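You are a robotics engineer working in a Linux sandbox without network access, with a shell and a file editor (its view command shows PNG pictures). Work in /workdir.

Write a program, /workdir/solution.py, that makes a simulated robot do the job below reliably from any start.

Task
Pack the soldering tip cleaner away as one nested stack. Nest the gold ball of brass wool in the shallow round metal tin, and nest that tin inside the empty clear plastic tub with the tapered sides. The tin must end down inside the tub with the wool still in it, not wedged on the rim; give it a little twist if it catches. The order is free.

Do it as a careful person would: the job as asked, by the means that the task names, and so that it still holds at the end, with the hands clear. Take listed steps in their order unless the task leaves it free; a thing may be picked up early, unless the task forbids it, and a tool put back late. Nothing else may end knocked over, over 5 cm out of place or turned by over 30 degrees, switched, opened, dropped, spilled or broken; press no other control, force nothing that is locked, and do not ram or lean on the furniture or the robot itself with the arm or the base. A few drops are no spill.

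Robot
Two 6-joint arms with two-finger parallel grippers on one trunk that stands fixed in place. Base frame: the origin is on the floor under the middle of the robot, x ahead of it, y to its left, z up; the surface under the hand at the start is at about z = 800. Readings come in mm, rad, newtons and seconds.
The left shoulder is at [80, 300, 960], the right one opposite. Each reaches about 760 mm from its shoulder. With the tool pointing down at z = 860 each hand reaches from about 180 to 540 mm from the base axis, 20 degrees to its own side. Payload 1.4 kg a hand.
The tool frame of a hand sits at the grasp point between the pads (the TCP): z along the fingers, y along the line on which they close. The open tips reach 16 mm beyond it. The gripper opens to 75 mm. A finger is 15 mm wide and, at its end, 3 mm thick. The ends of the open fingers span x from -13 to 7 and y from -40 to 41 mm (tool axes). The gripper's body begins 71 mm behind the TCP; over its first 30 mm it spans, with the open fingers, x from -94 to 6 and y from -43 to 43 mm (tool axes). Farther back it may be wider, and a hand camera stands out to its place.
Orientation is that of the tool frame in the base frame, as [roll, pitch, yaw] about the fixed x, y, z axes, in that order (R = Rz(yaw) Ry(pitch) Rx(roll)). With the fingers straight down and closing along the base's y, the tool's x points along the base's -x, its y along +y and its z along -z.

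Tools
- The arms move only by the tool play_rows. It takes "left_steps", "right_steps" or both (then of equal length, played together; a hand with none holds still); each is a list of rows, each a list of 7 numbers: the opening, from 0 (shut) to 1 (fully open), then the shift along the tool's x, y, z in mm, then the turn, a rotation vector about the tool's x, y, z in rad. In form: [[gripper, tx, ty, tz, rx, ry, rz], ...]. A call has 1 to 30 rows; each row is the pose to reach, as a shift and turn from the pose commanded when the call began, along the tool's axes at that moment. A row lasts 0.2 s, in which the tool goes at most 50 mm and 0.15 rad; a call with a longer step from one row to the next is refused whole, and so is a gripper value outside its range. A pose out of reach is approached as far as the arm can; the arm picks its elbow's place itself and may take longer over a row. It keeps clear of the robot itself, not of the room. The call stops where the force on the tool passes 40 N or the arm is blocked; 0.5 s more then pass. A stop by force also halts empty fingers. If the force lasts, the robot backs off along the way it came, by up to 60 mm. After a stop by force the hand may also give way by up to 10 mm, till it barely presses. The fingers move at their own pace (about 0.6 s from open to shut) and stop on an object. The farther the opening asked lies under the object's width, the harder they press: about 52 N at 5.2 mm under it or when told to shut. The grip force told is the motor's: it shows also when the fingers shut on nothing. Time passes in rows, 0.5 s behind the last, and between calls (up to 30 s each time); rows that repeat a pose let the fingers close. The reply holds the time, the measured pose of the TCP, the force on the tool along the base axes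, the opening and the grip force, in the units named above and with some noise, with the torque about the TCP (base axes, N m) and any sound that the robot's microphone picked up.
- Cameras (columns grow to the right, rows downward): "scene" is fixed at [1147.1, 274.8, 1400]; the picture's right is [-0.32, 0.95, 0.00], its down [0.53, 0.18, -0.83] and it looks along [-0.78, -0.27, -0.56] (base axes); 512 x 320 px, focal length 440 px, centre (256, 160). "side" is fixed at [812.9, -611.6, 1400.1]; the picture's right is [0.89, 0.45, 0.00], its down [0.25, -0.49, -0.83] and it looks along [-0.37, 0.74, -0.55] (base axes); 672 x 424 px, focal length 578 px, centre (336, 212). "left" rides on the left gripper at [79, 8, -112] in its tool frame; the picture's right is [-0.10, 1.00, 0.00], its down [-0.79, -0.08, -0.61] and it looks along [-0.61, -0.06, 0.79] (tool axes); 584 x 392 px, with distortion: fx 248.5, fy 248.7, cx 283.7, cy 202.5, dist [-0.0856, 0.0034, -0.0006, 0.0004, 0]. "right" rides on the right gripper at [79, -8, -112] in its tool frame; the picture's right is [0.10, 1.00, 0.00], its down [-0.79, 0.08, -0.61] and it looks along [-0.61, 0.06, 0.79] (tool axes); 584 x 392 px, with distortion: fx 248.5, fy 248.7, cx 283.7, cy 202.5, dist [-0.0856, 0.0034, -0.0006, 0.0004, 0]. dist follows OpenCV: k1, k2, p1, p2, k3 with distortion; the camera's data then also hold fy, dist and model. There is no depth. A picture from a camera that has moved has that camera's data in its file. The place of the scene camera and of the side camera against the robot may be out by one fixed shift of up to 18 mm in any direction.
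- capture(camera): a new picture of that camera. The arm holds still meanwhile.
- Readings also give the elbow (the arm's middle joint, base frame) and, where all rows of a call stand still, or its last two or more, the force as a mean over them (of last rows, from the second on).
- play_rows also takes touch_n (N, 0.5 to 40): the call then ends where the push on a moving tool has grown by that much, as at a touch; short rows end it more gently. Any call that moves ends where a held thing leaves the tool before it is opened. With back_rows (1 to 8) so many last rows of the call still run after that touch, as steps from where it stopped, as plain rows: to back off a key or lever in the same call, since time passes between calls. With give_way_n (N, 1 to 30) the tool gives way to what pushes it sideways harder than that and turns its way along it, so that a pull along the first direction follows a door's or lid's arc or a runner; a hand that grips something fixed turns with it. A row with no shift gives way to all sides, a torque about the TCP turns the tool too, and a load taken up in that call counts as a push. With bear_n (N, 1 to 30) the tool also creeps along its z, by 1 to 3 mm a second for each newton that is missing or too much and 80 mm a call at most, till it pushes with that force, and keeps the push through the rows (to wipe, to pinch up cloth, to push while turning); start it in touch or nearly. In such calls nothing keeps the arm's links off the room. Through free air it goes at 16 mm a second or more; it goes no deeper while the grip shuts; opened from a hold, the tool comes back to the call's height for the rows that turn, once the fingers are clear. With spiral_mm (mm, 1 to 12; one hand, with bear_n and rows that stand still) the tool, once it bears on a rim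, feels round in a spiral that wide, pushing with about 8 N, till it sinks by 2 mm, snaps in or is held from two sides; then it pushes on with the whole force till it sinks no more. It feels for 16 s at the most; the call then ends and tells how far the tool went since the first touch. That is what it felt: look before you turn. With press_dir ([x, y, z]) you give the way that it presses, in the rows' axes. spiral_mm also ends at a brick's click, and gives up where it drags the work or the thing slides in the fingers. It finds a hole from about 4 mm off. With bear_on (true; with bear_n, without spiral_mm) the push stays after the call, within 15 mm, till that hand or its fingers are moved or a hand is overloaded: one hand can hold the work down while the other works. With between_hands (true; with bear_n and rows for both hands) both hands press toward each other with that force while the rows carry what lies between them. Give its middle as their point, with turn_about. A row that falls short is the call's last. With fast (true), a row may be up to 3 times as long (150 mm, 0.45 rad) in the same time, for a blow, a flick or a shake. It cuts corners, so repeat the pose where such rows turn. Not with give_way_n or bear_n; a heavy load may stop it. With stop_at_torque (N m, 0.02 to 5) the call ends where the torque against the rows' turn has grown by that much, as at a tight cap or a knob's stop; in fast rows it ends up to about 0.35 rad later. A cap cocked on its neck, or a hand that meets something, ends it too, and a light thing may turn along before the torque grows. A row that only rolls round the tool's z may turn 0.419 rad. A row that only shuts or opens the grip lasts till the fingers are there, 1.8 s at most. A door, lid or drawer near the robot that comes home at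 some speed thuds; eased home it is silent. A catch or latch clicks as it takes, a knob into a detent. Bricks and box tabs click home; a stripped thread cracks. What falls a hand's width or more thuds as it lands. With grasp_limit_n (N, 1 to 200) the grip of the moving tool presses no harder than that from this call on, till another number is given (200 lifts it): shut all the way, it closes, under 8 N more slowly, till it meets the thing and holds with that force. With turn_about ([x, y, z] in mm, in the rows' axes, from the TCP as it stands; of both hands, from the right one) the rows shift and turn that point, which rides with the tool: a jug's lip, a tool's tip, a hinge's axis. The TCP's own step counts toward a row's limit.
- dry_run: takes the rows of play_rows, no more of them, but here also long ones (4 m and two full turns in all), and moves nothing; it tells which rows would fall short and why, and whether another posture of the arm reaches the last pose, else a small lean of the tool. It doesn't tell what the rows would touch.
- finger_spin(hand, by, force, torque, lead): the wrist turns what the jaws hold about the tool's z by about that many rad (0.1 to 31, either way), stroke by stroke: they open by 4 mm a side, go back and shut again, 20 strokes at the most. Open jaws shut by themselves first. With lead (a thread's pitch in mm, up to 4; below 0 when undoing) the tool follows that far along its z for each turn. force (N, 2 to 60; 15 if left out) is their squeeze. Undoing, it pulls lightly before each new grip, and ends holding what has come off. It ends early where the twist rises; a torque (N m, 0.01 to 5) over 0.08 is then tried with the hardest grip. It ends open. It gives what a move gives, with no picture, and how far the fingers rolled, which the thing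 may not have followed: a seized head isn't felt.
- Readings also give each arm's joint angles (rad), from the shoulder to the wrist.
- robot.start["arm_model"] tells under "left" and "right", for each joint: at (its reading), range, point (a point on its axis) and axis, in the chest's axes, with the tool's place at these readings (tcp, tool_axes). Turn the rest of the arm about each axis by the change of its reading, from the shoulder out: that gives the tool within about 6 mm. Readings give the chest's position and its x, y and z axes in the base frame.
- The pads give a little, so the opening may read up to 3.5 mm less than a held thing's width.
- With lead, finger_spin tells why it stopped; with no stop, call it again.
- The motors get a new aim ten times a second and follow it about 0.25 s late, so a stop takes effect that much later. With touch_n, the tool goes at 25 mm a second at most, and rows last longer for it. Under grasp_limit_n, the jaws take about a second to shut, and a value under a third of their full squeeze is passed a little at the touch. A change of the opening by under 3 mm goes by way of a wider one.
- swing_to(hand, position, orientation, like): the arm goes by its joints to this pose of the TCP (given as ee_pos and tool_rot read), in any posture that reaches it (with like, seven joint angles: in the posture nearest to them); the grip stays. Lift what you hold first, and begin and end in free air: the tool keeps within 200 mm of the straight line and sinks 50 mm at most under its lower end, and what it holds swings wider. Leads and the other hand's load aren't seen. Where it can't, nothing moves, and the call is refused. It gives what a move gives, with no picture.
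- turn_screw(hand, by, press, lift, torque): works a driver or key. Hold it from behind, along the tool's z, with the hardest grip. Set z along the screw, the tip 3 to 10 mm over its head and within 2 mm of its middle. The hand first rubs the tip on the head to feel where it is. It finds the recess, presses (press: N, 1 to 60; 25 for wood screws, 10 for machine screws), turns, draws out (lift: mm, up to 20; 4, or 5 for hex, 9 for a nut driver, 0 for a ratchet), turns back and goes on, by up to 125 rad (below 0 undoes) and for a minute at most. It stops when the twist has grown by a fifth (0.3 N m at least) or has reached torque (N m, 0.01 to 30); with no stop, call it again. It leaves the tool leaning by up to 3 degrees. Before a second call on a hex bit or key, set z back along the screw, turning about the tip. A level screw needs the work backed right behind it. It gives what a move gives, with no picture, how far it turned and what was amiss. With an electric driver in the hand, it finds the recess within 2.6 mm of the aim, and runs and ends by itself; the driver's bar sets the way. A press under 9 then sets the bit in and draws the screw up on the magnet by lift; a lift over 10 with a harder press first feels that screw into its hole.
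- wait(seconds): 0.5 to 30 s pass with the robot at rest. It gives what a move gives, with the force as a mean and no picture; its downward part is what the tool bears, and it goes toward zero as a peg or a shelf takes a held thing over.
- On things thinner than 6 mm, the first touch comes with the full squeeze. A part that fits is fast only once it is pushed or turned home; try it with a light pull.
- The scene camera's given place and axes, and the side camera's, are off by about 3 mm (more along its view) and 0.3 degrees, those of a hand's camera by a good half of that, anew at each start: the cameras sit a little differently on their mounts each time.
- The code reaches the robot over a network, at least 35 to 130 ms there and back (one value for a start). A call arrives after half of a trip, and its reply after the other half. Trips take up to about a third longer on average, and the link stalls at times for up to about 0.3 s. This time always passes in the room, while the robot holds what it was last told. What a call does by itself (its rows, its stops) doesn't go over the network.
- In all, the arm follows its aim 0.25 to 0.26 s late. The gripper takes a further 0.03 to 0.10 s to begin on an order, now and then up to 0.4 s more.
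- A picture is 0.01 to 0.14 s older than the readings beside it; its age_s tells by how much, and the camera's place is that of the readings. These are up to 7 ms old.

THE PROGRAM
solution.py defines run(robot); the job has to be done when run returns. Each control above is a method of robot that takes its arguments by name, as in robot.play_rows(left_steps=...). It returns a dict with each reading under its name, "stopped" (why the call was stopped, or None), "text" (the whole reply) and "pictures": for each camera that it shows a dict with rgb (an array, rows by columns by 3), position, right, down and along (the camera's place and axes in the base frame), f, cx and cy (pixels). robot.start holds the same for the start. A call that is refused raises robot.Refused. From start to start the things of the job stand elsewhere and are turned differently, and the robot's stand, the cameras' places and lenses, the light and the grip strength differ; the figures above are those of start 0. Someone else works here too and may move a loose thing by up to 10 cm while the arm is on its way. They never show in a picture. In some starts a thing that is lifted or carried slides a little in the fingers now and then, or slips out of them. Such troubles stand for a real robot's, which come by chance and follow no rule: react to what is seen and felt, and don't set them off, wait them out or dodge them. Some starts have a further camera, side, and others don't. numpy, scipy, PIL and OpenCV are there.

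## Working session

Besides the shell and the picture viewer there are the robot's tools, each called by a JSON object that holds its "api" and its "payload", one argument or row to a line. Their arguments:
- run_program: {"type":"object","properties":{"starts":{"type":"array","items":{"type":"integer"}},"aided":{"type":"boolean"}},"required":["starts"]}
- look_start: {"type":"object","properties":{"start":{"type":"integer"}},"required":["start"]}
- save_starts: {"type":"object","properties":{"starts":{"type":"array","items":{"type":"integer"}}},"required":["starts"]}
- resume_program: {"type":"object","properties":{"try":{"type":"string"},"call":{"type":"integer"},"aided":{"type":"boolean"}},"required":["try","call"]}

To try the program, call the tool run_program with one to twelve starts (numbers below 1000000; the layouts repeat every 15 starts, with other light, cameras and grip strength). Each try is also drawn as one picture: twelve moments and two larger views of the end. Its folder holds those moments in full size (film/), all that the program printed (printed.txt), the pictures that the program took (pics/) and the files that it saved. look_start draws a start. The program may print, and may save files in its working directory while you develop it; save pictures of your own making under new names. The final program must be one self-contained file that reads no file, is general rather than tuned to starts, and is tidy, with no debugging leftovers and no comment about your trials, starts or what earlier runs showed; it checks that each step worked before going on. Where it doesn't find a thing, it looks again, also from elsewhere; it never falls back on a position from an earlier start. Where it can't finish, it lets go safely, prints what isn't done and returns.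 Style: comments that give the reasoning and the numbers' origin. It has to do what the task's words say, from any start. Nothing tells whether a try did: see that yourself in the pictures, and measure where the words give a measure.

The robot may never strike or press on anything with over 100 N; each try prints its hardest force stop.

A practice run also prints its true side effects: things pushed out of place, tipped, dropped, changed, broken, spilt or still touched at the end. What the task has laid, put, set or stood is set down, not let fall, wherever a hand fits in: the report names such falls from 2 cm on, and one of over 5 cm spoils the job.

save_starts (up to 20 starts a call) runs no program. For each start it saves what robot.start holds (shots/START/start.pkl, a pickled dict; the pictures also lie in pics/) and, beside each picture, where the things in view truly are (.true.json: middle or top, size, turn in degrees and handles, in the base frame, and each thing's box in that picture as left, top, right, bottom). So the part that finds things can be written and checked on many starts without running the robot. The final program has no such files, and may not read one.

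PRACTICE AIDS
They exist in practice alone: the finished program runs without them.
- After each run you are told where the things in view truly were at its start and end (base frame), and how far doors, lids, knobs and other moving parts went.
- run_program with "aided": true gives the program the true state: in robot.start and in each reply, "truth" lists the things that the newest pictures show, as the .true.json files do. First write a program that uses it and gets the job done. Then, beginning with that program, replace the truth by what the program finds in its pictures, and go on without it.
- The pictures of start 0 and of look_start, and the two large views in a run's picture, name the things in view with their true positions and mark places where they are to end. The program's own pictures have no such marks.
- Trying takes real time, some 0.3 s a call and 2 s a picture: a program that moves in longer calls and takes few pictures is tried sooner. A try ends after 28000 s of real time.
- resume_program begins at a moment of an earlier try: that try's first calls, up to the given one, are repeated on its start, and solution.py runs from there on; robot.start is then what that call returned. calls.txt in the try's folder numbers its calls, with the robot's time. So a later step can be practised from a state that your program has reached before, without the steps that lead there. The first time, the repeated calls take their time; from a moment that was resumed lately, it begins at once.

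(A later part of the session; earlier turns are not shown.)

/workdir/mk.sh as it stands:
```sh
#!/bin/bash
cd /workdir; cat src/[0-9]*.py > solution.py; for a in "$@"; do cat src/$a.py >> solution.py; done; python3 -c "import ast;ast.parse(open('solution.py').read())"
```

```bash
cd /workdir && cp solution.py /tmp/res.py; cp final_A.py solution.py; for d in $(ls -d runs/* | tail -2); do echo == $d; grep -v "match\|search\|aimed\|mount\|sunk\|fit" $d/notes.txt | cut -c1-150 | head -40; done
```

```text
== runs/054_start25
1 TROUBLE  resumed ool590,140,816/160 tin676,91,812/0 tub756,62,824/0
22 STOCK ['wool', 'tin', 'tub']
26 FIND seek wool* 15611 0.19 [ 8. -4.  1.] tilt 172 az 99
35 FIND examine wool* 9356 0.18 [ 7. -5.  1.] tilt 171 az 67
65 PICKED wool* left tilt 30 skew 0.0 tips up 11.8 fwd -1.1 lat -2.6 w 52.4 ool589,137,816/164 tin676,91,812/0 tub756,62,824/0
81 SET DOWN ool358,215,813/180 tin676,91,812/0 tub756,62,824/0
89 FIND examine wool* 4923 0.27 [ 5. -4. -1.] tilt 179 az -43
110 PICKED wool* left tilt 52 skew 0.0 tips up 11.9 fwd -0.2 lat 1.6 w 48.5 ool357,214,813/179 tin676,91,812/0 tub756,62,824/0
114 PITCH 76 [ 2. -4. -1.] tilt 106 az 164 ool365,212,865/105 tin676,91,812/0 tub756,62,824/0
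125 SET DOWN ool374,211,825/85 tin676,91,812/0 tub756,62,824/0
133 FIND examine wool* 4923 0.21 [ 6. -4.  1.] tilt 88 az 170
157 PICKED wool* left tilt 52 skew 0.2 tips up 20.1 fwd 9.1 lat -0.0 w 48.3 ool374,208,825/84 tin676,91,812/0 tub756,62,824/0
161 PITCH 76 [-0. -2. -5.] tilt 13 az 146 ool365,209,875/11 tin676,91,812/0 tub756,62,824/0
175 SET DOWN ool364,208,813/0 tin676,91,812/0 tub756,62,824/0
183 FIND examine wool* 4923 0.24 [ 1. -3. 15.] tilt 31 az -173
207 PICKED wool* left tilt 30 skew 0.4 tips up 15.3 fwd 0.5 lat -0.6 w 49.0 ool364,206,813/0 tin676,91,812/0 tub756,62,824/0
232 SET DOWN ool508,50,813/0 tin676,91,812/0 tub756,62,824/0
232 TROUBLE mend the fallen wool had to be put right ool508,50,813/0 tin676,91,812/0 tub756,62,824/0
242 STOCK ['wool', 'tin', 'tub']
263 PICKED wool left tilt 49 skew 0.4 tips up 13.9 fwd 0.2 lat 1.1 w 49.0 ool511,48,814/2 tin676,91,812/0 tub756,62,824/0
289 RELEASED ool676,91,817/0 tin676,91,812/0 tub756,62,824/0
291 seated True ool676,91,817/0 tin676,91,812/0 tub756,62,824/0
320 PICKED full left tilt 58 skew 0.4 tips up 11.9 fwd -1.4 lat 1.9 w 58.2 ool676,91,817/0 tin676,91,812/0 tub756,62,824/0
341 RELEASED ool759,61,821/0 tin758,61,816/0 tub757,62,824/0
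343 seated True ool759,61,821/0 tin758,61,816/0 tub757,62,824/0
348 END ool759,61,821/0 tin758,61,816/0 tub757,62,824/0
== runs/055_start16
1 TROUBLE  resumed ool608,47,813/180 tin608,48,817/180 tub642,173,824/0
22 STOCK ['wool', 'tin', 'tub']
26 FIND seek tin* 11252 0.25 [9. 4. 0.] tilt 178 az 50
34 FIND examine tin* 5121 0.25 [-2.  1.  2.] tilt 178 az -18
57 PICKED tin* left tilt 43 skew 0.0 tips up 13.7 fwd 1.5 lat -1.1 w 59.1 ool608,47,813/180 tin608,47,817/180 tub642,173,824/0
72 SET DOWN ool606,48,813/180 tin358,196,812/180 tub642,173,824/0
80 FIND examine tin* 4923 0.27 [-4.  3.  4.] tilt 179 az -14
110 PICKED tin* left tilt 52 skew 0.0 tips up 13.9 fwd 1.8 lat -0.2 w 58.8 ool606,48,813/180 tin357,195,813/180 tub642,173,824/0
113 PITCH 76 [-2.  2.  4.] tilt 112 az 160 ool606,48,813/180 tin368,191,862/111 tub642,173,824/0
130 SET DOWN ool606,48,813/180 tin429,180,812/0 tub642,173,824/0
138 FIND examine tin* 4923 0.24 [-10.   4.   6.] tilt 2 az -82
159 PICKED tin* left tilt 30 skew -0.0 tips up 14.0 fwd 2.3 lat 0.2 w 59.1 ool606,48,813/180 tin428,180,812/0 tub642,173,824/0
182 SET DOWN ool606,48,813/180 tin448,95,812/0 tub642,173,824/0
182 TROUBLE mend the fallen tin had to be put right ool606,48,813/180 tin448,95,812/0 tub642,173,824/0
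204 STOCK ['wool', 'tin', 'tub']
208 FIND seek wool* 14049 0.21 [ 1. -3.  1.] tilt 177 az -9
216 FIND examine wool* 6275 0.26 [-5.  2.  4.] tilt 178 az -63
240 PICKED wool* left tilt 43 skew 0.4 tips up 14.0 fwd 3.2 lat 0.3 w 48.4 ool606,49,813/180 tin448,95,812/0 tub642,173,824/0
257 SET DOWN ool372,220,813/180 tin448,95,812/0 tub642,173,824/0
265 FIND examine wool* 4923 0.24 [-7.  3.  6.] tilt 179 az -96
291 PICKED wool* left tilt 52 skew 0.4 tips up 11.4 fwd -0.4 lat -0.1 w 47.3 ool372,219,813/179 tin448,95,812/0 tub642,173,824/0
294 PITCH 76 [1. 1. 1.] tilt 108 az 167 ool369,218,859/110 tin448,95,812/0 tub642,173,824/0
304 SET DOWN ool333,227,813/180 tin448,95,812/0 tub642,173,824/0
312 FIND examine wool* 4923 0.28 [-5.  3.  5.] tilt 179 az -102
333 PICKED wool* left tilt 30 skew 0.4 tips up 10.6 fwd 0.2 lat 1.2 w 49.0 ool333,229,813/180 tin448,95,812/0 tub642,173,824/0
335 TROUBLE turn_over the left arm was stopped: stopped in row 6 (left hand): the held thing left the tool; the  ool365,141,813/0 tin448,95,812/0 tub6
358 STOCK ['wool', 'tin', 'tub']
362 FIND seek wool* 20070 0.11 [ 168. -113.    5.] tilt 4 az 140
370 FIND examine wool* 8890 0.11 [147. -87.  10.] tilt 8 az 89
378 FIND examine wool* 5932 0.24 [-8.  7.  7.] tilt 2 az 81
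404 PICKED wool* left tilt 30 skew -0.4 tips up 13.9 fwd -2.1 lat -0.0 w 49.3 ool365,141,813/0 tin448,95,812/0 tub642,173,824/0
420 SET DOWN ool448,-9,813/0 tin448,95,812/0 tub642,173,824/0
420 TROUBLE mend the fallen wool had to be put right ool448,-9,813/0 tin448,95,812/0 tub642,173,824/0
442 STOCK ['wool', 'tin', 'tub']
446 FIND seek wool* 18025 0.24 [ 3. -0.  0.] tilt 0 az 1
455 FIND examine wool* 9398 0.26 [ 0. -3.  4.] tilt 1 az 133
455 FIND seek tin* 18025 0.29 [ 5. -0.  1.] tilt 1 az -89
466 FIND examine tin* 5963 0.26 [-7.  5.  5.] tilt 1 az 27
491 PICKED wool left tilt 30 skew -0.0 tips up 11.3 fwd -1.7 lat 1.0 w 50.1 ool448,-9,813/0 tin448,95,812/0 tub642,173,824/0
509 RELEASED ool447,96,817/0 tin447,96,812/0 tub642,173,824/0
```

```bash
cd /workdir && ./mk.sh && cp solution.py final_B.py && diff final_A.py final_B.py; awk 'length>120{print FNR": "length}' solution.py; md5sum solution.py
```

```text
264c264,267
<         """Its foot within `reach` of the guess, or else within the 100 mm that it may have been moved."""
---
>         """Its foot within `reach` of the guess, or else within the 100 mm that it may have been moved.
> 
>         A camera that is no higher than the tinted patch cannot see it, and goes by the outline alone.
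>         """
268c271,273
<             if worth * likeness(view, self, foot[None], 1.0)[0] > self.enough and abs(foot[2] - guess[2]) < reach:
---
>             if view.place[2] > foot[2] + self.patch[1] + 2:
>                 worth *= likeness(view, self, foot[None], 1.0)[0]
>             if worth > self.enough and abs(foot[2] - guess[2]) < reach:
940a946,953
> def spare_lean(rim):
>     """How much further than FLATTEST the hand may lean over a rim of this height, the load tipping with it.
> 
>     The housing sinks by 150 mm a radian, and the fingertips stay at 0.6 of that height over their usual one.
>     """
>     return 0.6 * rim / 150
> 
> 
1067c1080
<         only as the lean runs out may it stretch to 0.7.
---
>         only as the lean runs out may it stretch, in the end to 0.5.
1072c1085
<             return reached and q[arm.ELBOW] > np.interp(np.degrees(tilt), (42, 50, 58), (1.1, 0.9, 0.7))
---
>             return reached and q[arm.ELBOW] > np.interp(np.degrees(tilt), (42, 50, 55, 58), (1.1, 0.9, 0.78, 0.5))
1121c1134
<         """Cost, the yaws at both ends and the one lean that keeps the load level; None out of reach."""
---
>         """Cost, the yaws at both ends and the lean that keeps the load most nearly level; None out of reach."""
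1125,1126c1138,1144
<         tilt = max(start[2], end[2])
<         return (max(start[0], end[0]), start[1], end[1], tilt) if tilt < FLATTEST else None
---
>         if start[2] > FLATTEST or end[2] > FLATTEST + spare_lean(rim):
>             return None
>         return max(start[0], end[0]), start[1], end[1], np.clip(end[2], start[2], FLATTEST)
> 
>     def shared(self, feet):
>         """Whether both arms reach these places with ease, leaning by under 50 degrees."""
>         return np.all([apart(feet, arm.base) < 635 for arm in self.arms], 0)
1129c1147
<         """A bare place on the table, a hand's width from the other things, that both arms reach with ease."""
---
>         """A bare place on the table, a hand's width from the other things, that the arms share."""
1131c1149
<         fits = np.all([apart(feet, arm.base) < 635 for arm in self.arms]
---
>         fits = np.all([self.shared(feet)]
1181c1199
<     def carry(self, goal, yaw):
---
>     def carry(self, goal, yaw, rim=0.0):
1184c1202,1203
<         The 22 mm of clearance are twice what the hand may sag on the way.
---
>         The 22 mm of clearance are twice what the hand may sag on the way. To get over a distant `rim`
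>         the hand leans further, but only if it lacks more than 2 degrees.
1192a1212,1213
>         lack = self.least_tilt(arm, foot + axes @ (TIP - load.offset), yaw) - np.arccos(-axes[2, 2])
>         axes = axes @ turn([0.0, -min(lack, spare_lean(rim)) * (lack > 0.035), 0.0])
1202c1223
<         self.carry(self.places[vessel], yaw)
---
>         self.carry(self.places[vessel], yaw, vessel.height)
1208c1229
<                 self.carry(self.places[vessel], yaw)
---
>                 self.carry(self.places[vessel], yaw, vessel.height)
1291c1312
<         if yaw is None:
---
>         if yaw is None and not self.shared(self.places[shape]):
1420c1441
<             thing = self.find_fallen((WOOL, TIN) if TIN in sure else (TIN, WOOL))
---
>             thing = self.find_fallen((TIN,) if FULL in sure else (WOOL, TIN) if TIN in sure else (TIN, WOOL))
a7de41df0bc4c96eebef394ede391d72  solution.py
```

{"api": "run_program", "payload": {
  "starts": [212,213,214,215,216,217,218,219,220,221,222,224],
  "aided": false
}}

```text
start 212: the program ran to its end; ended at 238 s after 199 calls; force stops 0; side effects: none; picture: runs/056_start212/film.png
truly, at the start (base frame, mm): brass wool middle [687.0, -185.0, 813.0], turned 178.0 degrees; tip cleaner tin middle [630.0, -50.0, 812.0], turned -90.0 degrees; plastic tub middle [642.0, 73.0, 824.0], turned -137.0 degrees; rechargeable battery middle [510.0, 298.0, 828.0], turned -38.0 degrees; rechargeable battery middle [508.0, 276.0, 828.0], turned -15.0 degrees; rechargeable battery middle [511.0, 319.0, 828.0], turned -61.0 degrees; rechargeable battery middle [513.0, 341.0, 828.0], turned -84.0 degrees; cross-head terminal screw middle [523.0, -306.0, 828.0], turned to 0.0 degrees (shut 0.0, open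 340.0); battery rack middle [512.0, 330.0, 808.0], turned -94.0 degrees; slotted terminal screw middle [527.0, -274.0, 828.0], turned to 0.0 degrees (shut 0.0, open 340.0); rechargeable battery middle [514.0, 362.0, 828.0], turned -107.0 degrees; terminal block middle [525.0, -290.0, 813.0], turned -97.0 degrees; rechargeable battery middle [516.0, 384.0, 828.0], turned -130.0 degrees; cleaning brush middle [515.0, -430.0, 817.0], turned -78.0 degrees; repair form pad middle [529.0, 176.0, 803.0], turned -97.0 degrees; radio board middle [535.0, -165.0, 809.0], turned -114.0 degrees
truly, at the end (base frame, mm): brass wool middle [638.0, 78.0, 821.0], turned -164.0 degrees; tip cleaner tin middle [638.0, 77.0, 816.0], turned -74.0 degrees; plastic tub middle [642.0, 75.0, 824.0], turned -137.0 degrees; rechargeable battery middle [510.0, 298.0, 828.0], turned -38.0 degrees; rechargeable battery middle [508.0, 276.0, 828.0], turned -15.0 degrees; rechargeable battery middle [511.0, 319.0, 828.0], turned -61.0 degrees; rechargeable battery middle [513.0, 341.0, 828.0], turned -84.0 degrees; cross-head terminal screw middle [523.0, -306.0, 828.0], turned to 0.0 degrees (shut 0.0, open 340.0); battery rack middle [512.0, 330.0, 808.0], turned -94.0 degrees; slotted terminal screw middle [527.0, -274.0, 828.0], turned to 0.0 degrees (shut 0.0, open 340.0); rechargeable battery middle [514.0, 362.0, 828.0], turned -107.0 degrees; terminal block middle [525.0, -290.0, 813.0], turned -97.0 degrees; rechargeable battery middle [516.0, 384.0, 828.0], turned -130.0 degrees; cleaning brush middle [515.0, -430.0, 817.0], turned -78.0 degrees; repair form pad middle [529.0, 176.0, 803.0], turned -97.0 degrees; radio board middle [535.0, -165.0, 809.0], turned -114.0 degrees
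truly, parts that move: cross-head terminal screw turns from 0 (shut) to 340 (open) degrees: 0 at the start, 0 to 0 on the way, 0 at the end; slotted terminal screw turns from 0 (shut) to 340 (open) degrees: 0 at the start, 0 to 0 on the way, 0 at the end; pouch zip slides from 0 (shut) to 110 (open) mm: 0 at the start, 0 to 0 on the way, 0 at the end; tool pouch lid turns from 0 (shut) to 160 (open) degrees: -0 at the start, -0 to -0 on the way, -0 at the end; bit case lid turns from 0 (shut) to 150 (open) degrees: -0 at the start, -0 to -0 on the way, -0 at the end; bit case latch turns from 0 (shut) to 75 (open) degrees: 0 at the start, 0 to 0 on the way, 0 at the end
The wool is in the tin, and the tin is in the tub.

start 213: the program ran to its end; ended at 147 s after 125 calls; force stops 0; side effects: none; picture: runs/056_start213/film.png
truly, at the start (base frame, mm): brass wool middle [626.0, 77.0, 813.0], turned -163.0 degrees; tip cleaner tin middle [620.0, -50.0, 812.0], turned 90.0 degrees; plastic tub middle [608.0, -173.0, 824.0], turned 43.0 degrees; orange-ringed screwdriver bit middle [418.0, -328.0, 815.0], turned 46.0 degrees; yellow-ringed screwdriver bit middle [424.0, -334.0, 815.0], turned 46.0 degrees; green-ringed screwdriver bit middle [444.0, -289.0, 815.0], turned 46.0 degrees; cross-head screwdriver middle [400.0, -233.0, 813.0], turned 45.0 degrees; black-ringed screwdriver bit middle [430.0, -340.0, 815.0], turned 46.0 degrees; sticky note middle [467.0, -280.0, 824.0], turned 46.0 degrees; fuse box lid middle [353.0, 368.0, 840.0], turned to -0.0 degrees (shut 0.0, open 110.0); bit case lid middle [468.0, -272.0, 821.0], turned to -0.0 degrees (shut 0.0, open 150.0); white-ringed screwdriver bit middle [468.0, -312.0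, 815.0], turned 46.0 degrees; fuse box middle [353.0, 368.0, 827.0], turned 0.0 degrees; bit case middle [466.0, -271.0, 810.0], turned 46.0 degrees; wire offcut middle [361.0, -359.0, 800.0], turned 90.0 degrees; pump plunger middle [328.0, 252.0, 807.0], slid to -0.0 (shut 0.0, open 18.0)
truly, at the end (base frame, mm): brass wool middle [610.0, -175.0, 821.0], turned -179.0 degrees; tip cleaner tin middle [610.0, -175.0, 816.0], turned 80.0 degrees; plastic tub middle [608.0, -174.0, 824.0], turned 44.0 degrees; orange-ringed screwdriver bit middle [418.0, -328.0, 815.0], turned 46.0 degrees; yellow-ringed screwdriver bit middle [424.0, -334.0, 815.0], turned 46.0 degrees; green-ringed screwdriver bit middle [444.0, -289.0, 815.0], turned 46.0 degrees; black-ringed screwdriver bit middle [430.0, -340.0, 815.0], turned 46.0 degrees; cross-head screwdriver middle [400.0, -233.0, 813.0], turned 45.0 degrees; sticky note middle [467.0, -280.0, 824.0], turned 46.0 degrees; fuse box lid middle [353.0, 368.0, 840.0], turned to -0.0 degrees (shut 0.0, open 110.0); white-ringed screwdriver bit middle [468.0, -312.0, 815.0], turned 46.0 degrees; bit case lid middle [468.0, -272.0, 821.0], turned to -0.0 degrees (shut 0.0, open 150.0); fuse box middle [353.0, 368.0, 827.0], turned 0.0 degrees; bit case middle [466.0, -271.0, 810.0], turned 46.0 degrees; wire offcut middle [361.0, -359.0, 800.0], turned 90.0 degrees; pump plunger middle [328.0, 252.0, 807.0], slid to -0.0 (shut 0.0, open 18.0)
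truly, parts that move: fuse box lid turns from 0 (shut) to 110 (open) degrees: -0 at the start, -0 to -0 on the way, -0 at the end; bit case lid turns from 0 (shut) to 150 (open) degrees: -0 at the start, -0 to -0 on the way, -0 at the end; pump plunger slides from 0 (shut) to 18 (open) mm: -0 at the start, -0 to -0 on the way, -0 at the end; soldering iron switch slides from 0 (shut) to 6 (open) mm: -0 at the start, -0 to -0 on the way, -0 at the end; multimeter dial turns from 0 (shut) to 180 (open) degrees: 0 at the start, 0 to 0 on the way, 0 at the end; heat-sink clip jaw turns from 0 (shut) to 22 (open) degrees: -0 at the start, -0 to -0 on the way, -0 at the end; bit case latch turns from 0 (shut) to 75 (open) degrees: 0 at the start, 0 to 0 on the way, 0 at the end; tool pouch lid turns from 0 (shut) to 160 (open) degrees: -0 at the start, -0 to -0 on the way, -0 at the end
The wool is in the tin, and the tin is in the tub.

start 214: the program ran to its end; ended at 165 s after 126 calls; force stops 0; side effects: none; picture: runs/056_start214/film.png
truly, at the start (base frame, mm): brass wool middle [681.0, -78.0, 813.0], turned -85.0 degrees; tip cleaner tin middle [630.0, 50.0, 812.0], turned -90.0 degrees; plastic tub middle [642.0, 173.0, 824.0], turned -137.0 degrees; cleaning brush middle [515.0, -330.0, 817.0], turned -78.0 degrees; rechargeable battery middle [508.0, 376.0, 828.0], turned -15.0 degrees; repair form pad middle [529.0, 276.0, 803.0], turned -97.0 degrees; rechargeable battery middle [510.0, 398.0, 828.0], turned -38.0 degrees; cross-head terminal screw middle [523.0, -206.0, 828.0], turned to 0.0 degrees (shut 0.0, open 340.0); rechargeable battery middle [511.0, 419.0, 828.0], turned -61.0 degrees; terminal block middle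 [525.0, -190.0, 813.0], turned -97.0 degrees; slotted terminal screw middle [527.0, -174.0, 828.0], turned to 0.0 degrees (shut 0.0, open 340.0); battery rack middle [512.0, 430.0, 808.0], turned -94.0 degrees; rechargeable battery middle [513.0, 441.0, 828.0], turned -84.0 degrees; lid middle [610.0, -300.0, 847.0], turned -120.0 degrees; flux jar middle [610.0, -300.0, 825.0], turned -120.0 degrees; rechargeable battery middle [516.0, 484.0, 828.0], turned -130.0 degrees
truly, at the end (base frame, mm): brass wool middle [640.0, 176.0, 821.0], turned -49.0 degrees; tip cleaner tin middle [640.0, 175.0, 816.0], turned -79.0 degrees; plastic tub middle [644.0, 173.0, 824.0], turned -137.0 degrees; cleaning brush middle [515.0, -330.0, 817.0], turned -78.0 degrees; rechargeable battery middle [508.0, 376.0, 828.0], turned -15.0 degrees; repair form pad middle [529.0, 276.0, 803.0], turned -97.0 degrees; rechargeable battery middle [510.0, 398.0, 828.0], turned -38.0 degrees; cross-head terminal screw middle [523.0, -206.0, 828.0], turned to 0.0 degrees (shut 0.0, open 340.0); rechargeable battery middle [511.0, 419.0, 828.0], turned -61.0 degrees; terminal block middle [525.0, -190.0, 813.0], turned -97.0 degrees; slotted terminal screw middle [527.0, -174.0, 828.0], turned to 0.0 degrees (shut 0.0, open 340.0); rechargeable battery middle [513.0, 441.0, 828.0], turned -84.0 degrees; battery rack middle [512.0, 430.0, 808.0], turned -94.0 degrees; lid middle [610.0, -300.0, 847.0], turned -120.0 degrees; flux jar middle [610.0, -300.0, 825.0], turned -120.0 degrees; cable lug block middle [640.0, -180.0, 812.0], turned -70.0 degrees
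truly, parts that move: cross-head terminal screw turns from 0 (shut) to 340 (open) degrees: 0 at the start, 0 to 0 on the way, 0 at the end; slotted terminal screw turns from 0 (shut) to 340 (open) degrees: 0 at the start, 0 to 0 on the way, 0 at the end; pouch zip slides from 0 (shut) to 110 (open) mm: 0 at the start, 0 to 0 on the way, 0 at the end; tool pouch lid turns from 0 (shut) to 160 (open) degrees: -0 at the start, -0 to -0 on the way, -0 at the end; bit case latch turns from 0 (shut) to 75 (open) degrees: 0 at the start, 0 to 0 on the way, 0 at the end; bit case lid turns from 0 (shut) to 150 (open) degrees: -0 at the start, -0 to -0 on the way, -0 at the end
The wool is in the tin, and the tin is in the tub.

start 215: the program ran to its end; ended at 166 s after 130 calls; force stops 0; side effects: none; picture: runs/056_start215/film.png
truly, at the start (base frame, mm): brass wool middle [663.0, -47.0, 813.0], turned 5.0 degrees; tip cleaner tin middle [572.0, 135.0, 812.0], turned 83.0 degrees; plastic tub middle [692.0, 173.0, 824.0], turned -137.0 degrees; cleaning brush middle [565.0, -330.0, 817.0], turned -78.0 degrees; rechargeable battery middle [558.0, 376.0, 828.0], turned -15.0 degrees; rechargeable battery middle [560.0, 398.0, 828.0], turned -38.0 degrees; repair form pad middle [579.0, 276.0, 803.0], turned -97.0 degrees; rechargeable battery middle [561.0, 419.0, 828.0], turned -61.0 degrees; terminal block middle [575.0, -190.0, 813.0], turned -97.0 degrees; battery rack middle [562.0, 430.0, 808.0], turned -94.0 degrees; rechargeable battery middle [563.0, 441.0, 828.0], turned -84.0 degrees; rechargeable battery middle [564.0, 462.0, 828.0], turned -107.0 degrees; rechargeable battery middle [566.0, 484.0, 828.0], turned -130.0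 degrees; lid middle [660.0, -300.0, 847.0], turned -120.0 degrees; flux jar middle [660.0, -300.0, 825.0], turned -120.0 degrees; radio board middle [585.0, -65.0, 809.0], turned -114.0 degrees
truly, at the end (base frame, mm): brass wool middle [693.0, 176.0, 821.0], turned 33.0 degrees; tip cleaner tin middle [694.0, 176.0, 816.0], turned 93.0 degrees; plastic tub middle [693.0, 175.0, 824.0], turned -137.0 degrees; cleaning brush middle [565.0, -330.0, 817.0], turned -78.0 degrees; rechargeable battery middle [558.0, 376.0, 828.0], turned -15.0 degrees; rechargeable battery middle [560.0, 398.0, 828.0], turned -38.0 degrees; repair form pad middle [579.0, 276.0, 803.0], turned -97.0 degrees; cross-head terminal screw middle [573.0, -206.0, 828.0], turned to 0.0 degrees (shut 0.0, open 340.0); rechargeable battery middle [561.0, 419.0, 828.0], turned -61.0 degrees; terminal block middle [575.0, -190.0, 813.0], turned -97.0 degrees; slotted terminal screw middle [577.0, -174.0, 828.0], turned to 0.0 degrees (shut 0.0, open 340.0); battery rack middle [562.0, 430.0, 808.0], turned -94.0 degrees; rechargeable battery middle [563.0, 441.0, 828.0], turned -84.0 degrees; rechargeable battery middle [564.0, 462.0, 828.0], turned -107.0 degrees; rechargeable battery middle [566.0, 484.0, 828.0], turned -130.0 degrees; lid middle [660.0, -300.0, 847.0], turned -120.0 degrees
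truly, parts that move: slotted terminal screw turns from 0 (shut) to 340 (open) degrees: 0 at the start, 0 to 0 on the way, 0 at the end; cross-head terminal screw turns from 0 (shut) to 340 (open) degrees: 0 at the start, 0 to 0 on the way, 0 at the end; pouch zip slides from 0 (shut) to 110 (open) mm: 0 at the start, 0 to 0 on the way, 0 at the end; tool pouch lid turns from 0 (shut) to 160 (open) degrees: -0 at the start, -0 to -0 on the way, -0 at the end; bit case latch turns from 0 (shut) to 75 (open) degrees: 0 at the start, 0 to 0 on the way, 0 at the end; bit case lid turns from 0 (shut) to 150 (open) degrees: -0 at the start, -0 to -0 on the way, -0 at the end
The wool is in the tin, and the tin is in the tub.

start 216: the program ran to its end; ended at 144 s after 123 calls; force stops 0; side effects: none; picture: runs/056_start216/film.png
truly, at the start (base frame, mm): brass wool middle [663.0, -119.0, 813.0], turned 1.0 degrees; tip cleaner tin middle [670.0, 5.0, 812.0], turned 94.0 degrees; plastic tub middle [692.0, 123.0, 824.0], turned -137.0 degrees; rechargeable battery middle [558.0, 326.0, 828.0], turned -15.0 degrees; rechargeable battery middle [560.0, 348.0, 828.0], turned -38.0 degrees; rechargeable battery middle [561.0, 369.0, 828.0], turned -61.0 degrees; cleaning brush middle [565.0, -380.0, 817.0], turned -78.0 degrees; rechargeable battery middle [563.0, 391.0, 828.0], turned -84.0 degrees; battery rack middle [562.0, 380.0, 808.0], turned -94.0 degrees; terminal block middle [575.0, -240.0, 813.0], turned -97.0 degrees; rechargeable battery middle [564.0, 412.0, 828.0], turned -107.0 degrees; repair form pad middle [579.0, 226.0, 803.0], turned -97.0 degrees; rechargeable battery middle [566.0, 434.0, 828.0], turned -130.0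 degrees; lid middle [660.0, -350.0, 847.0], turned -120.0 degrees; radio board middle [585.0, -115.0, 809.0], turned -114.0 degrees; flux jar middle [660.0, -350.0, 825.0], turned -120.0 degrees
truly, at the end (base frame, mm): brass wool middle [692.0, 125.0, 821.0], turned 16.0 degrees; tip cleaner tin middle [692.0, 125.0, 816.0], turned 104.0 degrees; plastic tub middle [693.0, 124.0, 824.0], turned -137.0 degrees; rechargeable battery middle [558.0, 326.0, 828.0], turned -15.0 degrees; rechargeable battery middle [560.0, 348.0, 828.0], turned -38.0 degrees; rechargeable battery middle [561.0, 369.0, 828.0], turned -61.0 degrees; cross-head terminal screw middle [573.0, -256.0, 828.0], turned to 0.0 degrees (shut 0.0, open 340.0); cleaning brush middle [565.0, -380.0, 817.0], turned -78.0 degrees; rechargeable battery middle [563.0, 391.0, 828.0], turned -84.0 degrees; battery rack middle [562.0, 380.0, 808.0], turned -94.0 degrees; terminal block middle [575.0, -240.0, 813.0], turned -97.0 degrees; slotted terminal screw middle [577.0, -224.0, 828.0], turned to 0.0 degrees (shut 0.0, open 340.0); rechargeable battery middle [564.0, 412.0, 828.0], turned -107.0 degrees; repair form pad middle [579.0, 226.0, 803.0], turned -97.0 degrees; rechargeable battery middle [566.0, 434.0, 828.0], turned -130.0 degrees; lid middle [660.0, -350.0, 847.0], turned -120.0 degrees
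truly, parts that move: slotted terminal screw turns from 0 (shut) to 340 (open) degrees: 0 at the start, 0 to 0 on the way, 0 at the end; cross-head terminal screw turns from 0 (shut) to 340 (open) degrees: 0 at the start, 0 to 0 on the way, 0 at the end; pouch zip slides from 0 (shut) to 110 (open) mm: 0 at the start, 0 to 0 on the way, 0 at the end; tool pouch lid turns from 0 (shut) to 160 (open) degrees: -0 at the start, -0 to -0 on the way, -0 at the end; bit case latch turns from 0 (shut) to 75 (open) degrees: 0 at the start, 0 to 0 on the way, 0 at the end; bit case lid turns from 0 (shut) to 150 (open) degrees: -0 at the start, -0 to -0 on the way, -0 at the end
The wool is in the tin, and the tin is in the tub.

start 217: the program ran to its end; ended at 171 s after 131 calls; force stops 0; side effects: none; picture: runs/056_start217/film.png
truly, at the start (base frame, mm): brass wool middle [673.0, -79.0, 813.0], turned -95.0 degrees; tip cleaner tin middle [630.0, 43.0, 812.0], turned -91.0 degrees; plastic tub middle [642.0, 173.0, 824.0], turned -137.0 degrees; cleaning brush middle [515.0, -330.0, 817.0], turned -78.0 degrees; rechargeable battery middle [508.0, 376.0, 828.0], turned -15.0 degrees; repair form pad middle [529.0, 276.0, 803.0], turned -97.0 degrees; rechargeable battery middle [510.0, 398.0, 828.0], turned -38.0 degrees; cross-head terminal screw middle [523.0, -206.0, 828.0], turned to 0.0 degrees (shut 0.0, open 340.0); rechargeable battery middle [511.0, 419.0, 828.0], turned -61.0 degrees; terminal block middle [525.0, -190.0, 813.0], turned -97.0 degrees; battery rack middle [512.0, 430.0, 808.0], turned -94.0 degrees; slotted terminal screw middle [527.0, -174.0, 828.0], turned to 0.0 degrees (shut 0.0, open 340.0); rechargeable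 battery middle [513.0, 441.0, 828.0], turned -84.0 degrees; rechargeable battery middle [514.0, 462.0, 828.0], turned -107.0 degrees; lid middle [610.0, -300.0, 847.0], turned -120.0 degrees; tool drawer middle [423.0, 380.0, 680.0], slid to 0.0 (shut 0.0, open 300.0)
truly, at the end (base frame, mm): brass wool middle [640.0, 176.0, 821.0], turned -80.0 degrees; tip cleaner tin middle [640.0, 175.0, 816.0], turned -79.0 degrees; plastic tub middle [643.0, 174.0, 824.0], turned -138.0 degrees; cleaning brush middle [515.0, -330.0, 817.0], turned -78.0 degrees; rechargeable battery middle [508.0, 376.0, 828.0], turned -15.0 degrees; repair form pad middle [529.0, 276.0, 803.0], turned -97.0 degrees; rechargeable battery middle [510.0, 398.0, 828.0], turned -38.0 degrees; cross-head terminal screw middle [523.0, -206.0, 828.0], turned to 0.0 degrees (shut 0.0, open 340.0); rechargeable battery middle [511.0, 419.0, 828.0], turned -61.0 degrees; terminal block middle [525.0, -190.0, 813.0], turned -97.0 degrees; slotted terminal screw middle [527.0, -174.0, 828.0], turned to 0.0 degrees (shut 0.0, open 340.0); battery rack middle [512.0, 430.0, 808.0], turned -94.0 degrees; rechargeable battery middle [513.0, 441.0, 828.0], turned -84.0 degrees; rechargeable battery middle [514.0, 462.0, 828.0], turned -107.0 degrees; lid middle [610.0, -300.0, 847.0], turned -120.0 degrees; tool drawer middle [423.0, 380.0, 680.0], slid to 0.0 (shut 0.0, open 300.0)
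truly, parts that move: cross-head terminal screw turns from 0 (shut) to 340 (open) degrees: 0 at the start, 0 to 0 on the way, 0 at the end; slotted terminal screw turns from 0 (shut) to 340 (open) degrees: 0 at the start, 0 to 0 on the way, 0 at the end; tool drawer slides from 0 (shut) to 300 (open) mm: 0 at the start, 0 to 0 on the way, 0 at the end; tool pouch lid turns from 0 (shut) to 160 (open) degrees: -0 at the start, -0 to -0 on the way, -0 at the end; pouch zip slides from 0 (shut) to 110 (open) mm: 0 at the start, 0 to 0 on the way, 0 at the end; bit case latch turns from 0 (shut) to 75 (open) degrees: 0 at the start, 0 to 0 on the way, 0 at the end; bit case lid turns from 0 (shut) to 150 (open) degrees: -0 at the start, -0 to -0 on the way, -0 at the end
The wool is in the tin, and the tin is in the tub.

start 218: the program ran to its end; ended at 174 s after 136 calls; force stops 0; side effects: none; picture: runs/056_start218/film.png
truly, at the start (base frame, mm): brass wool middle [623.0, -115.0, 813.0], turned -57.0 degrees; tip cleaner tin middle [617.0, 13.0, 812.0], turned -81.0 degrees; plastic tub middle [642.0, 123.0, 824.0], turned -137.0 degrees; rechargeable battery middle [508.0, 326.0, 828.0], turned -15.0 degrees; rechargeable battery middle [510.0, 348.0, 828.0], turned -38.0 degrees; rechargeable battery middle [511.0, 369.0, 828.0], turned -61.0 degrees; cross-head terminal screw middle [523.0, -256.0, 828.0], turned to 0.0 degrees (shut 0.0, open 340.0); rechargeable battery middle [513.0, 391.0, 828.0], turned -84.0 degrees; cleaning brush middle [515.0, -380.0, 817.0], turned -78.0 degrees; battery rack middle [512.0, 380.0, 808.0], turned -94.0 degrees; terminal block middle [525.0, -240.0, 813.0], turned -97.0 degrees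; slotted terminal screw middle [527.0, -224.0, 828.0], turned to 0.0 degrees (shut 0.0, open 340.0); rechargeable battery middle [514.0, 412.0, 828.0], turned -107.0 degrees; repair form pad middle [529.0, 226.0, 803.0], turned -97.0 degrees; rechargeable battery middle [516.0, 434.0, 828.0], turned -130.0 degrees; lid middle [610.0, -350.0, 847.0], turned -120.0 degrees
truly, at the end (base frame, mm): brass wool middle [640.0, 126.0, 821.0], turned -42.0 degrees; tip cleaner tin middle [640.0, 125.0, 816.0], turned -70.0 degrees; plastic tub middle [642.0, 124.0, 824.0], turned -137.0 degrees; rechargeable battery middle [508.0, 326.0, 828.0], turned -15.0 degrees; rechargeable battery middle [510.0, 348.0, 828.0], turned -38.0 degrees; cross-head terminal screw middle [523.0, -256.0, 828.0], turned to 0.0 degrees (shut 0.0, open 340.0); rechargeable battery middle [511.0, 369.0, 828.0], turned -61.0 degrees; cleaning brush middle [515.0, -380.0, 817.0], turned -78.0 degrees; rechargeable battery middle [513.0, 391.0, 828.0], turned -84.0 degrees; terminal block middle [525.0, -240.0, 813.0], turned -97.0 degrees; slotted terminal screw middle [527.0, -224.0, 828.0], turned to 0.0 degrees (shut 0.0, open 340.0); battery rack middle [512.0, 380.0, 808.0], turned -94.0 degrees; rechargeable battery middle [514.0, 412.0, 828.0], turned -107.0 degrees; repair form pad middle [529.0, 226.0, 803.0], turned -97.0 degrees; rechargeable battery middle [516.0, 434.0, 828.0], turned -130.0 degrees; lid middle [610.0, -350.0, 847.0], turned -120.0 degrees
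truly, parts that move: cross-head terminal screw turns from 0 (shut) to 340 (open) degrees: 0 at the start, 0 to 0 on the way, 0 at the end; slotted terminal screw turns from 0 (shut) to 340 (open) degrees: 0 at the start, 0 to 0 on the way, 0 at the end; pouch zip slides from 0 (shut) to 110 (open) mm: 0 at the start, 0 to 0 on the way, 0 at the end; bit case latch turns from 0 (shut) to 75 (open) degrees: 0 at the start, 0 to 0 on the way, 0 at the end; bit case lid turns from 0 (shut) to 150 (open) degrees: -0 at the start, -0 to -0 on the way, -0 at the end
The wool is in the tin, and the tin is in the tub.

start 219: the program ran to its end; ended at 172 s after 132 calls; force stops 0; side effects: none; picture: runs/056_start219/film.png
truly, at the start (base frame, mm): brass wool middle [655.0, -72.0, 813.0], turned -93.0 degrees; tip cleaner tin middle [630.0, 50.0, 812.0], turned -90.0 degrees; plastic tub middle [642.0, 173.0, 824.0], turned -137.0 degrees; cleaning brush middle [515.0, -330.0, 817.0], turned -78.0 degrees; rechargeable battery middle [508.0, 376.0, 828.0], turned -15.0 degrees; repair form pad middle [529.0, 276.0, 803.0], turned -97.0 degrees; rechargeable battery middle [510.0, 398.0, 828.0], turned -38.0 degrees; cross-head terminal screw middle [523.0, -206.0, 828.0], turned to 0.0 degrees (shut 0.0, open 340.0); rechargeable battery middle [511.0, 419.0, 828.0], turned -61.0 degrees; terminal block middle [525.0, -190.0, 813.0], turned -97.0 degrees; slotted terminal screw middle [527.0, -174.0, 828.0], turned to 0.0 degrees (shut 0.0, open 340.0); battery rack middle [512.0, 430.0, 808.0], turned -94.0 degrees; rechargeable battery middle [513.0, 441.0, 828.0], turned -84.0 degrees; rechargeable battery middle [514.0, 462.0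, 828.0], turned -107.0 degrees; lid middle [610.0, -300.0, 847.0], turned -120.0 degrees; flux jar middle [610.0, -300.0, 825.0], turned -120.0 degrees
truly, at the end (base frame, mm): brass wool middle [640.0, 176.0, 821.0], turned -84.0 degrees; tip cleaner tin middle [639.0, 176.0, 816.0], turned -81.0 degrees; plastic tub middle [642.0, 174.0, 824.0], turned -137.0 degrees; cleaning brush middle [515.0, -330.0, 817.0], turned -78.0 degrees; rechargeable battery middle [508.0, 376.0, 828.0], turned -15.0 degrees; repair form pad middle [529.0, 276.0, 803.0], turned -97.0 degrees; rechargeable battery middle [510.0, 398.0, 828.0], turned -38.0 degrees; cross-head terminal screw middle [523.0, -206.0, 828.0], turned to 0.0 degrees (shut 0.0, open 340.0); rechargeable battery middle [511.0, 419.0, 828.0], turned -61.0 degrees; terminal block middle [525.0, -190.0, 813.0], turned -97.0 degrees; slotted terminal screw middle [527.0, -174.0, 828.0], turned to 0.0 degrees (shut 0.0, open 340.0); battery rack middle [512.0, 430.0, 808.0], turned -94.0 degrees; rechargeable battery middle [513.0, 441.0, 828.0], turned -84.0 degrees; rechargeable battery middle [514.0, 462.0, 828.0], turned -107.0 degrees; lid middle [610.0, -300.0, 847.0], turned -120.0 degrees; flux jar middle [610.0, -300.0, 825.0], turned -120.0 degrees
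truly, parts that move: cross-head terminal screw turns from 0 (shut) to 340 (open) degrees: 0 at the start, 0 to 0 on the way, 0 at the end; slotted terminal screw turns from 0 (shut) to 340 (open) degrees: 0 at the start, 0 to 0 on the way, 0 at the end; pouch zip slides from 0 (shut) to 110 (open) mm: 0 at the start, 0 to 0 on the way, 0 at the end; tool pouch lid turns from 0 (shut) to 160 (open) degrees: -0 at the start, -0 to -0 on the way, -0 at the end; bit case lid turns from 0 (shut) to 150 (open) degrees: -0 at the start, -0 to -0 on the way, -0 at the end; bit case latch turns from 0 (shut) to 75 (open) degrees: 0 at the start, 0 to 0 on the way, 0 at the end
The wool is in the tin, and the tin is in the tub.

start 220: the program ran to its end; ended at 168 s after 142 calls; force stops 0; side effects: none; picture: runs/056_start220/film.png
truly, at the start (base frame, mm): brass wool middle [659.0, 1.0, 813.0], turned 178.0 degrees; tip cleaner tin middle [575.0, 79.0, 812.0], turned -3.0 degrees; plastic tub middle [692.0, 123.0, 824.0], turned -137.0 degrees; rechargeable battery middle [558.0, 326.0, 828.0], turned -15.0 degrees; rechargeable battery middle [560.0, 348.0, 828.0], turned -38.0 degrees; rechargeable battery middle [561.0, 369.0, 828.0], turned -61.0 degrees; cross-head terminal screw middle [573.0, -256.0, 828.0], turned to 0.0 degrees (shut 0.0, open 340.0); rechargeable battery middle [563.0, 391.0, 828.0], turned -84.0 degrees; cleaning brush middle [565.0, -380.0, 817.0], turned -78.0 degrees; battery rack middle [562.0, 380.0, 808.0], turned -94.0 degrees; terminal block middle [575.0, -240.0, 813.0], turned -97.0 degrees; slotted terminal screw middle [577.0, -224.0, 828.0], turned to 0.0 degrees (shut 0.0, open 340.0); rechargeable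 battery middle [564.0, 412.0, 828.0], turned -107.0 degrees; repair form pad middle [579.0, 226.0, 803.0], turned -97.0 degrees; rechargeable battery middle [566.0, 434.0, 828.0], turned -130.0 degrees; lid middle [660.0, -350.0, 847.0], turned -120.0 degrees
truly, at the end (base frame, mm): brass wool middle [688.0, 44.0, 821.0], turned 177.0 degrees; tip cleaner tin middle [688.0, 44.0, 816.0], turned 3.0 degrees; plastic tub middle [687.0, 43.0, 824.0], turned -136.0 degrees; rechargeable battery middle [558.0, 326.0, 828.0], turned -15.0 degrees; rechargeable battery middle [560.0, 348.0, 828.0], turned -38.0 degrees; rechargeable battery middle [561.0, 369.0, 828.0], turned -61.0 degrees; cross-head terminal screw middle [573.0, -256.0, 828.0], turned to 0.0 degrees (shut 0.0, open 340.0); rechargeable battery middle [563.0, 391.0, 828.0], turned -84.0 degrees; cleaning brush middle [565.0, -380.0, 817.0], turned -78.0 degrees; battery rack middle [562.0, 380.0, 808.0], turned -94.0 degrees; terminal block middle [575.0, -240.0, 813.0], turned -97.0 degrees; slotted terminal screw middle [577.0, -224.0, 828.0], turned to 0.0 degrees (shut 0.0, open 340.0); rechargeable battery middle [564.0, 412.0, 828.0], turned -107.0 degrees; repair form pad middle [579.0, 226.0, 803.0], turned -97.0 degrees; rechargeable battery middle [566.0, 434.0, 828.0], turned -130.0 degrees; lid middle [660.0, -350.0, 847.0], turned -120.0 degrees
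truly, parts that move: cross-head terminal screw turns from 0 (shut) to 340 (open) degrees: 0 at the start, 0 to 0 on the way, 0 at the end; slotted terminal screw turns from 0 (shut) to 340 (open) degrees: 0 at the start, 0 to 0 on the way, 0 at the end; pouch zip slides from 0 (shut) to 110 (open) mm: 0 at the start, 0 to 0 on the way, 0 at the end; bit case lid turns from 0 (shut) to 150 (open) degrees: -0 at the start, -0 to -0 on the way, -0 at the end; bit case latch turns from 0 (shut) to 75 (open) degrees: 0 at the start, 0 to 0 on the way, 0 at the end
The wool is in the tin, and the tin is in the tub.

start 221: the program ran to its end; ended at 167 s after 140 calls; force stops 0; side effects: none; picture: runs/056_start221/film.png
truly, at the start (base frame, mm): brass wool middle [650.0, -110.0, 813.0], turned -90.0 degrees; tip cleaner tin middle [614.0, 8.0, 812.0], turned -24.0 degrees; plastic tub middle [642.0, 123.0, 824.0], turned -137.0 degrees; rechargeable battery middle [508.0, 326.0, 828.0], turned -15.0 degrees; rechargeable battery middle [510.0, 348.0, 828.0], turned -38.0 degrees; rechargeable battery middle [511.0, 369.0, 828.0], turned -61.0 degrees; cross-head terminal screw middle [523.0, -256.0, 828.0], turned to 0.0 degrees (shut 0.0, open 340.0); rechargeable battery middle [513.0, 391.0, 828.0], turned -84.0 degrees; cleaning brush middle [515.0, -380.0, 817.0], turned -78.0 degrees; battery rack middle [512.0, 380.0, 808.0], turned -94.0 degrees; terminal block middle [525.0, -240.0, 813.0], turned -97.0 degrees; slotted terminal screw middle [527.0, -224.0, 828.0], turned to 0.0 degrees (shut 0.0, open 340.0); rechargeable battery middle [514.0, 412.0, 828.0], turned -107.0 degrees; repair form pad middle [529.0, 226.0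, 803.0], turned -97.0 degrees; rechargeable battery middle [516.0, 434.0, 828.0], turned -130.0 degrees; lid middle [610.0, -350.0, 847.0], turned -120.0 degrees
truly, at the end (base frame, mm): brass wool middle [643.0, 128.0, 821.0], turned -71.0 degrees; tip cleaner tin middle [643.0, 127.0, 816.0], turned -12.0 degrees; plastic tub middle [643.0, 124.0, 824.0], turned -138.0 degrees; rechargeable battery middle [508.0, 326.0, 828.0], turned -15.0 degrees; rechargeable battery middle [510.0, 348.0, 828.0], turned -38.0 degrees; rechargeable battery middle [511.0, 369.0, 828.0], turned -61.0 degrees; cross-head terminal screw middle [523.0, -256.0, 828.0], turned to 0.0 degrees (shut 0.0, open 340.0); rechargeable battery middle [513.0, 391.0, 828.0], turned -84.0 degrees; cleaning brush middle [515.0, -380.0, 817.0], turned -78.0 degrees; battery rack middle [512.0, 380.0, 808.0], turned -94.0 degrees; terminal block middle [525.0, -240.0, 813.0], turned -97.0 degrees; slotted terminal screw middle [527.0, -224.0, 828.0], turned to 0.0 degrees (shut 0.0, open 340.0); rechargeable battery middle [514.0, 412.0, 828.0], turned -107.0 degrees; repair form pad middle [529.0, 226.0, 803.0], turned -97.0 degrees; rechargeable battery middle [516.0, 434.0, 828.0], turned -130.0 degrees; lid middle [610.0, -350.0, 847.0], turned -120.0 degrees
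truly, parts that move: cross-head terminal screw turns from 0 (shut) to 340 (open) degrees: 0 at the start, 0 to 0 on the way, 0 at the end; slotted terminal screw turns from 0 (shut) to 340 (open) degrees: 0 at the start, 0 to 0 on the way, 0 at the end; pouch zip slides from 0 (shut) to 110 (open) mm: 0 at the start, 0 to 0 on the way, 0 at the end; bit case latch turns from 0 (shut) to 75 (open) degrees: 0 at the start, 0 to 0 on the way, 0 at the end; bit case lid turns from 0 (shut) to 150 (open) degrees: -0 at the start, -0 to -0 on the way, -0 at the end
The wool is in the tin, and the tin is in the tub.

start 222: the program ran to its end; ended at 181 s after 140 calls; force stops 0; side effects: none; picture: runs/056_start222/film.png
truly, at the start (base frame, mm): brass wool middle [616.0, -132.0, 813.0], turned -7.0 degrees; tip cleaner tin middle [630.0, 0.0, 812.0], turned -90.0 degrees; plastic tub middle [642.0, 123.0, 824.0], turned -137.0 degrees; rechargeable battery middle [508.0, 326.0, 828.0], turned -15.0 degrees; rechargeable battery middle [510.0, 348.0, 828.0], turned -38.0 degrees; rechargeable battery middle [511.0, 369.0, 828.0], turned -61.0 degrees; cross-head terminal screw middle [523.0, -256.0, 828.0], turned to 0.0 degrees (shut 0.0, open 340.0); cleaning brush middle [515.0, -380.0, 817.0], turned -78.0 degrees; rechargeable battery middle [513.0, 391.0, 828.0], turned -84.0 degrees; battery rack middle [512.0, 380.0, 808.0], turned -94.0 degrees; terminal block middle [525.0, -240.0, 813.0], turned -97.0 degrees; repair form pad middle [529.0, 226.0, 803.0], turned -97.0 degrees; rechargeable battery middle [514.0, 412.0, 828.0], turned -107.0 degrees; rechargeable battery middle [516.0, 434.0, 828.0], turned -130.0 degrees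; lid middle [610.0, -350.0, 847.0], turned -120.0 degrees; flux jar middle [610.0, -350.0, 825.0], turned -120.0 degrees
truly, at the end (base frame, mm): brass wool middle [641.0, 124.0, 821.0], turned 8.0 degrees; tip cleaner tin middle [641.0, 125.0, 816.0], turned -79.0 degrees; plastic tub middle [643.0, 124.0, 824.0], turned -137.0 degrees; rechargeable battery middle [508.0, 326.0, 828.0], turned -15.0 degrees; rechargeable battery middle [510.0, 348.0, 828.0], turned -38.0 degrees; cross-head terminal screw middle [523.0, -256.0, 828.0], turned to 0.0 degrees (shut 0.0, open 340.0); rechargeable battery middle [511.0, 369.0, 828.0], turned -61.0 degrees; cleaning brush middle [515.0, -380.0, 817.0], turned -78.0 degrees; rechargeable battery middle [513.0, 391.0, 828.0], turned -84.0 degrees; terminal block middle [525.0, -240.0, 813.0], turned -97.0 degrees; battery rack middle [512.0, 380.0, 808.0], turned -94.0 degrees; slotted terminal screw middle [527.0, -224.0, 828.0], turned to 0.0 degrees (shut 0.0, open 340.0); repair form pad middle [529.0, 226.0, 803.0], turned -97.0 degrees; rechargeable battery middle [514.0, 412.0, 828.0], turned -107.0 degrees; rechargeable battery middle [516.0, 434.0, 828.0], turned -130.0 degrees; lid middle [610.0, -350.0, 847.0], turned -120.0 degrees
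truly, parts that move: cross-head terminal screw turns from 0 (shut) to 340 (open) degrees: 0 at the start, 0 to 0 on the way, 0 at the end; slotted terminal screw turns from 0 (shut) to 340 (open) degrees: 0 at the start, 0 to 0 on the way, 0 at the end; pouch zip slides from 0 (shut) to 110 (open) mm: 0 at the start, 0 to 0 on the way, 0 at the end; bit case latch turns from 0 (shut) to 75 (open) degrees: 0 at the start, 0 to 0 on the way, 0 at the end; bit case lid turns from 0 (shut) to 150 (open) degrees: -0 at the start, -0 to -0 on the way, -0 at the end
The wool is in the tin, and the tin is in the tub.

start 224: the program ran to its end; ended at 172 s after 136 calls; force stops 0; side effects: none; picture: runs/056_start224/film.png
truly, at the start (base frame, mm): brass wool middle [631.0, -62.0, 813.0], turned -2.0 degrees; tip cleaner tin middle [618.0, 49.0, 812.0], turned -91.0 degrees; plastic tub middle [642.0, 173.0, 824.0], turned -137.0 degrees; cleaning brush middle [515.0, -330.0, 817.0], turned -78.0 degrees; rechargeable battery middle [508.0, 376.0, 828.0], turned -15.0 degrees; repair form pad middle [529.0, 276.0, 803.0], turned -97.0 degrees; rechargeable battery middle [510.0, 398.0, 828.0], turned -38.0 degrees; cross-head terminal screw middle [523.0, -206.0, 828.0], turned to 0.0 degrees (shut 0.0, open 340.0); rechargeable battery middle [511.0, 419.0, 828.0], turned -61.0 degrees; terminal block middle [525.0, -190.0, 813.0], turned -97.0 degrees; slotted terminal screw middle [527.0, -174.0, 828.0], turned to 0.0 degrees (shut 0.0, open 340.0); battery rack middle [512.0, 430.0, 808.0], turned -94.0 degrees; rechargeable battery middle [513.0, 441.0, 828.0], turned -84.0 degrees; rechargeable battery middle [514.0, 462.0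, 828.0], turned -107.0 degrees; lid middle [610.0, -300.0, 847.0], turned -120.0 degrees; flux jar middle [610.0, -300.0, 825.0], turned -120.0 degrees
truly, at the end (base frame, mm): brass wool middle [638.0, 173.0, 821.0], turned 17.0 degrees; tip cleaner tin middle [638.0, 174.0, 816.0], turned -80.0 degrees; plastic tub middle [642.0, 173.0, 824.0], turned -137.0 degrees; cleaning brush middle [515.0, -330.0, 817.0], turned -78.0 degrees; rechargeable battery middle [508.0, 376.0, 828.0], turned -15.0 degrees; repair form pad middle [529.0, 276.0, 803.0], turned -97.0 degrees; rechargeable battery middle [510.0, 398.0, 828.0], turned -38.0 degrees; cross-head terminal screw middle [523.0, -206.0, 828.0], turned to 0.0 degrees (shut 0.0, open 340.0); rechargeable battery middle [511.0, 419.0, 828.0], turned -61.0 degrees; terminal block middle [525.0, -190.0, 813.0], turned -97.0 degrees; slotted terminal screw middle [527.0, -174.0, 828.0], turned to 0.0 degrees (shut 0.0, open 340.0); battery rack middle [512.0, 430.0, 808.0], turned -94.0 degrees; rechargeable battery middle [513.0, 441.0, 828.0], turned -84.0 degrees; rechargeable battery middle [514.0, 462.0, 828.0], turned -107.0 degrees; lid middle [610.0, -300.0, 847.0], turned -120.0 degrees; flux jar middle [610.0, -300.0, 825.0], turned -120.0 degrees
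truly, parts that move: cross-head terminal screw turns from 0 (shut) to 340 (open) degrees: 0 at the start, 0 to 0 on the way, 0 at the end; slotted terminal screw turns from 0 (shut) to 340 (open) degrees: 0 at the start, 0 to 0 on the way, 0 at the end; pouch zip slides from 0 (shut) to 110 (open) mm: 0 at the start, 0 to 0 on the way, 0 at the end; tool pouch lid turns from 0 (shut) to 160 (open) degrees: -0 at the start, -0 to -0 on the way, -0 at the end; bit case lid turns from 0 (shut) to 150 (open) degrees: -0 at the start, -0 to -0 on the way, -0 at the end; bit case latch turns from 0 (shut) to 75 (open) degrees: 0 at the start, 0 to 0 on the way, 0 at the end
The wool is in the tin, and the tin is in the tub.
```

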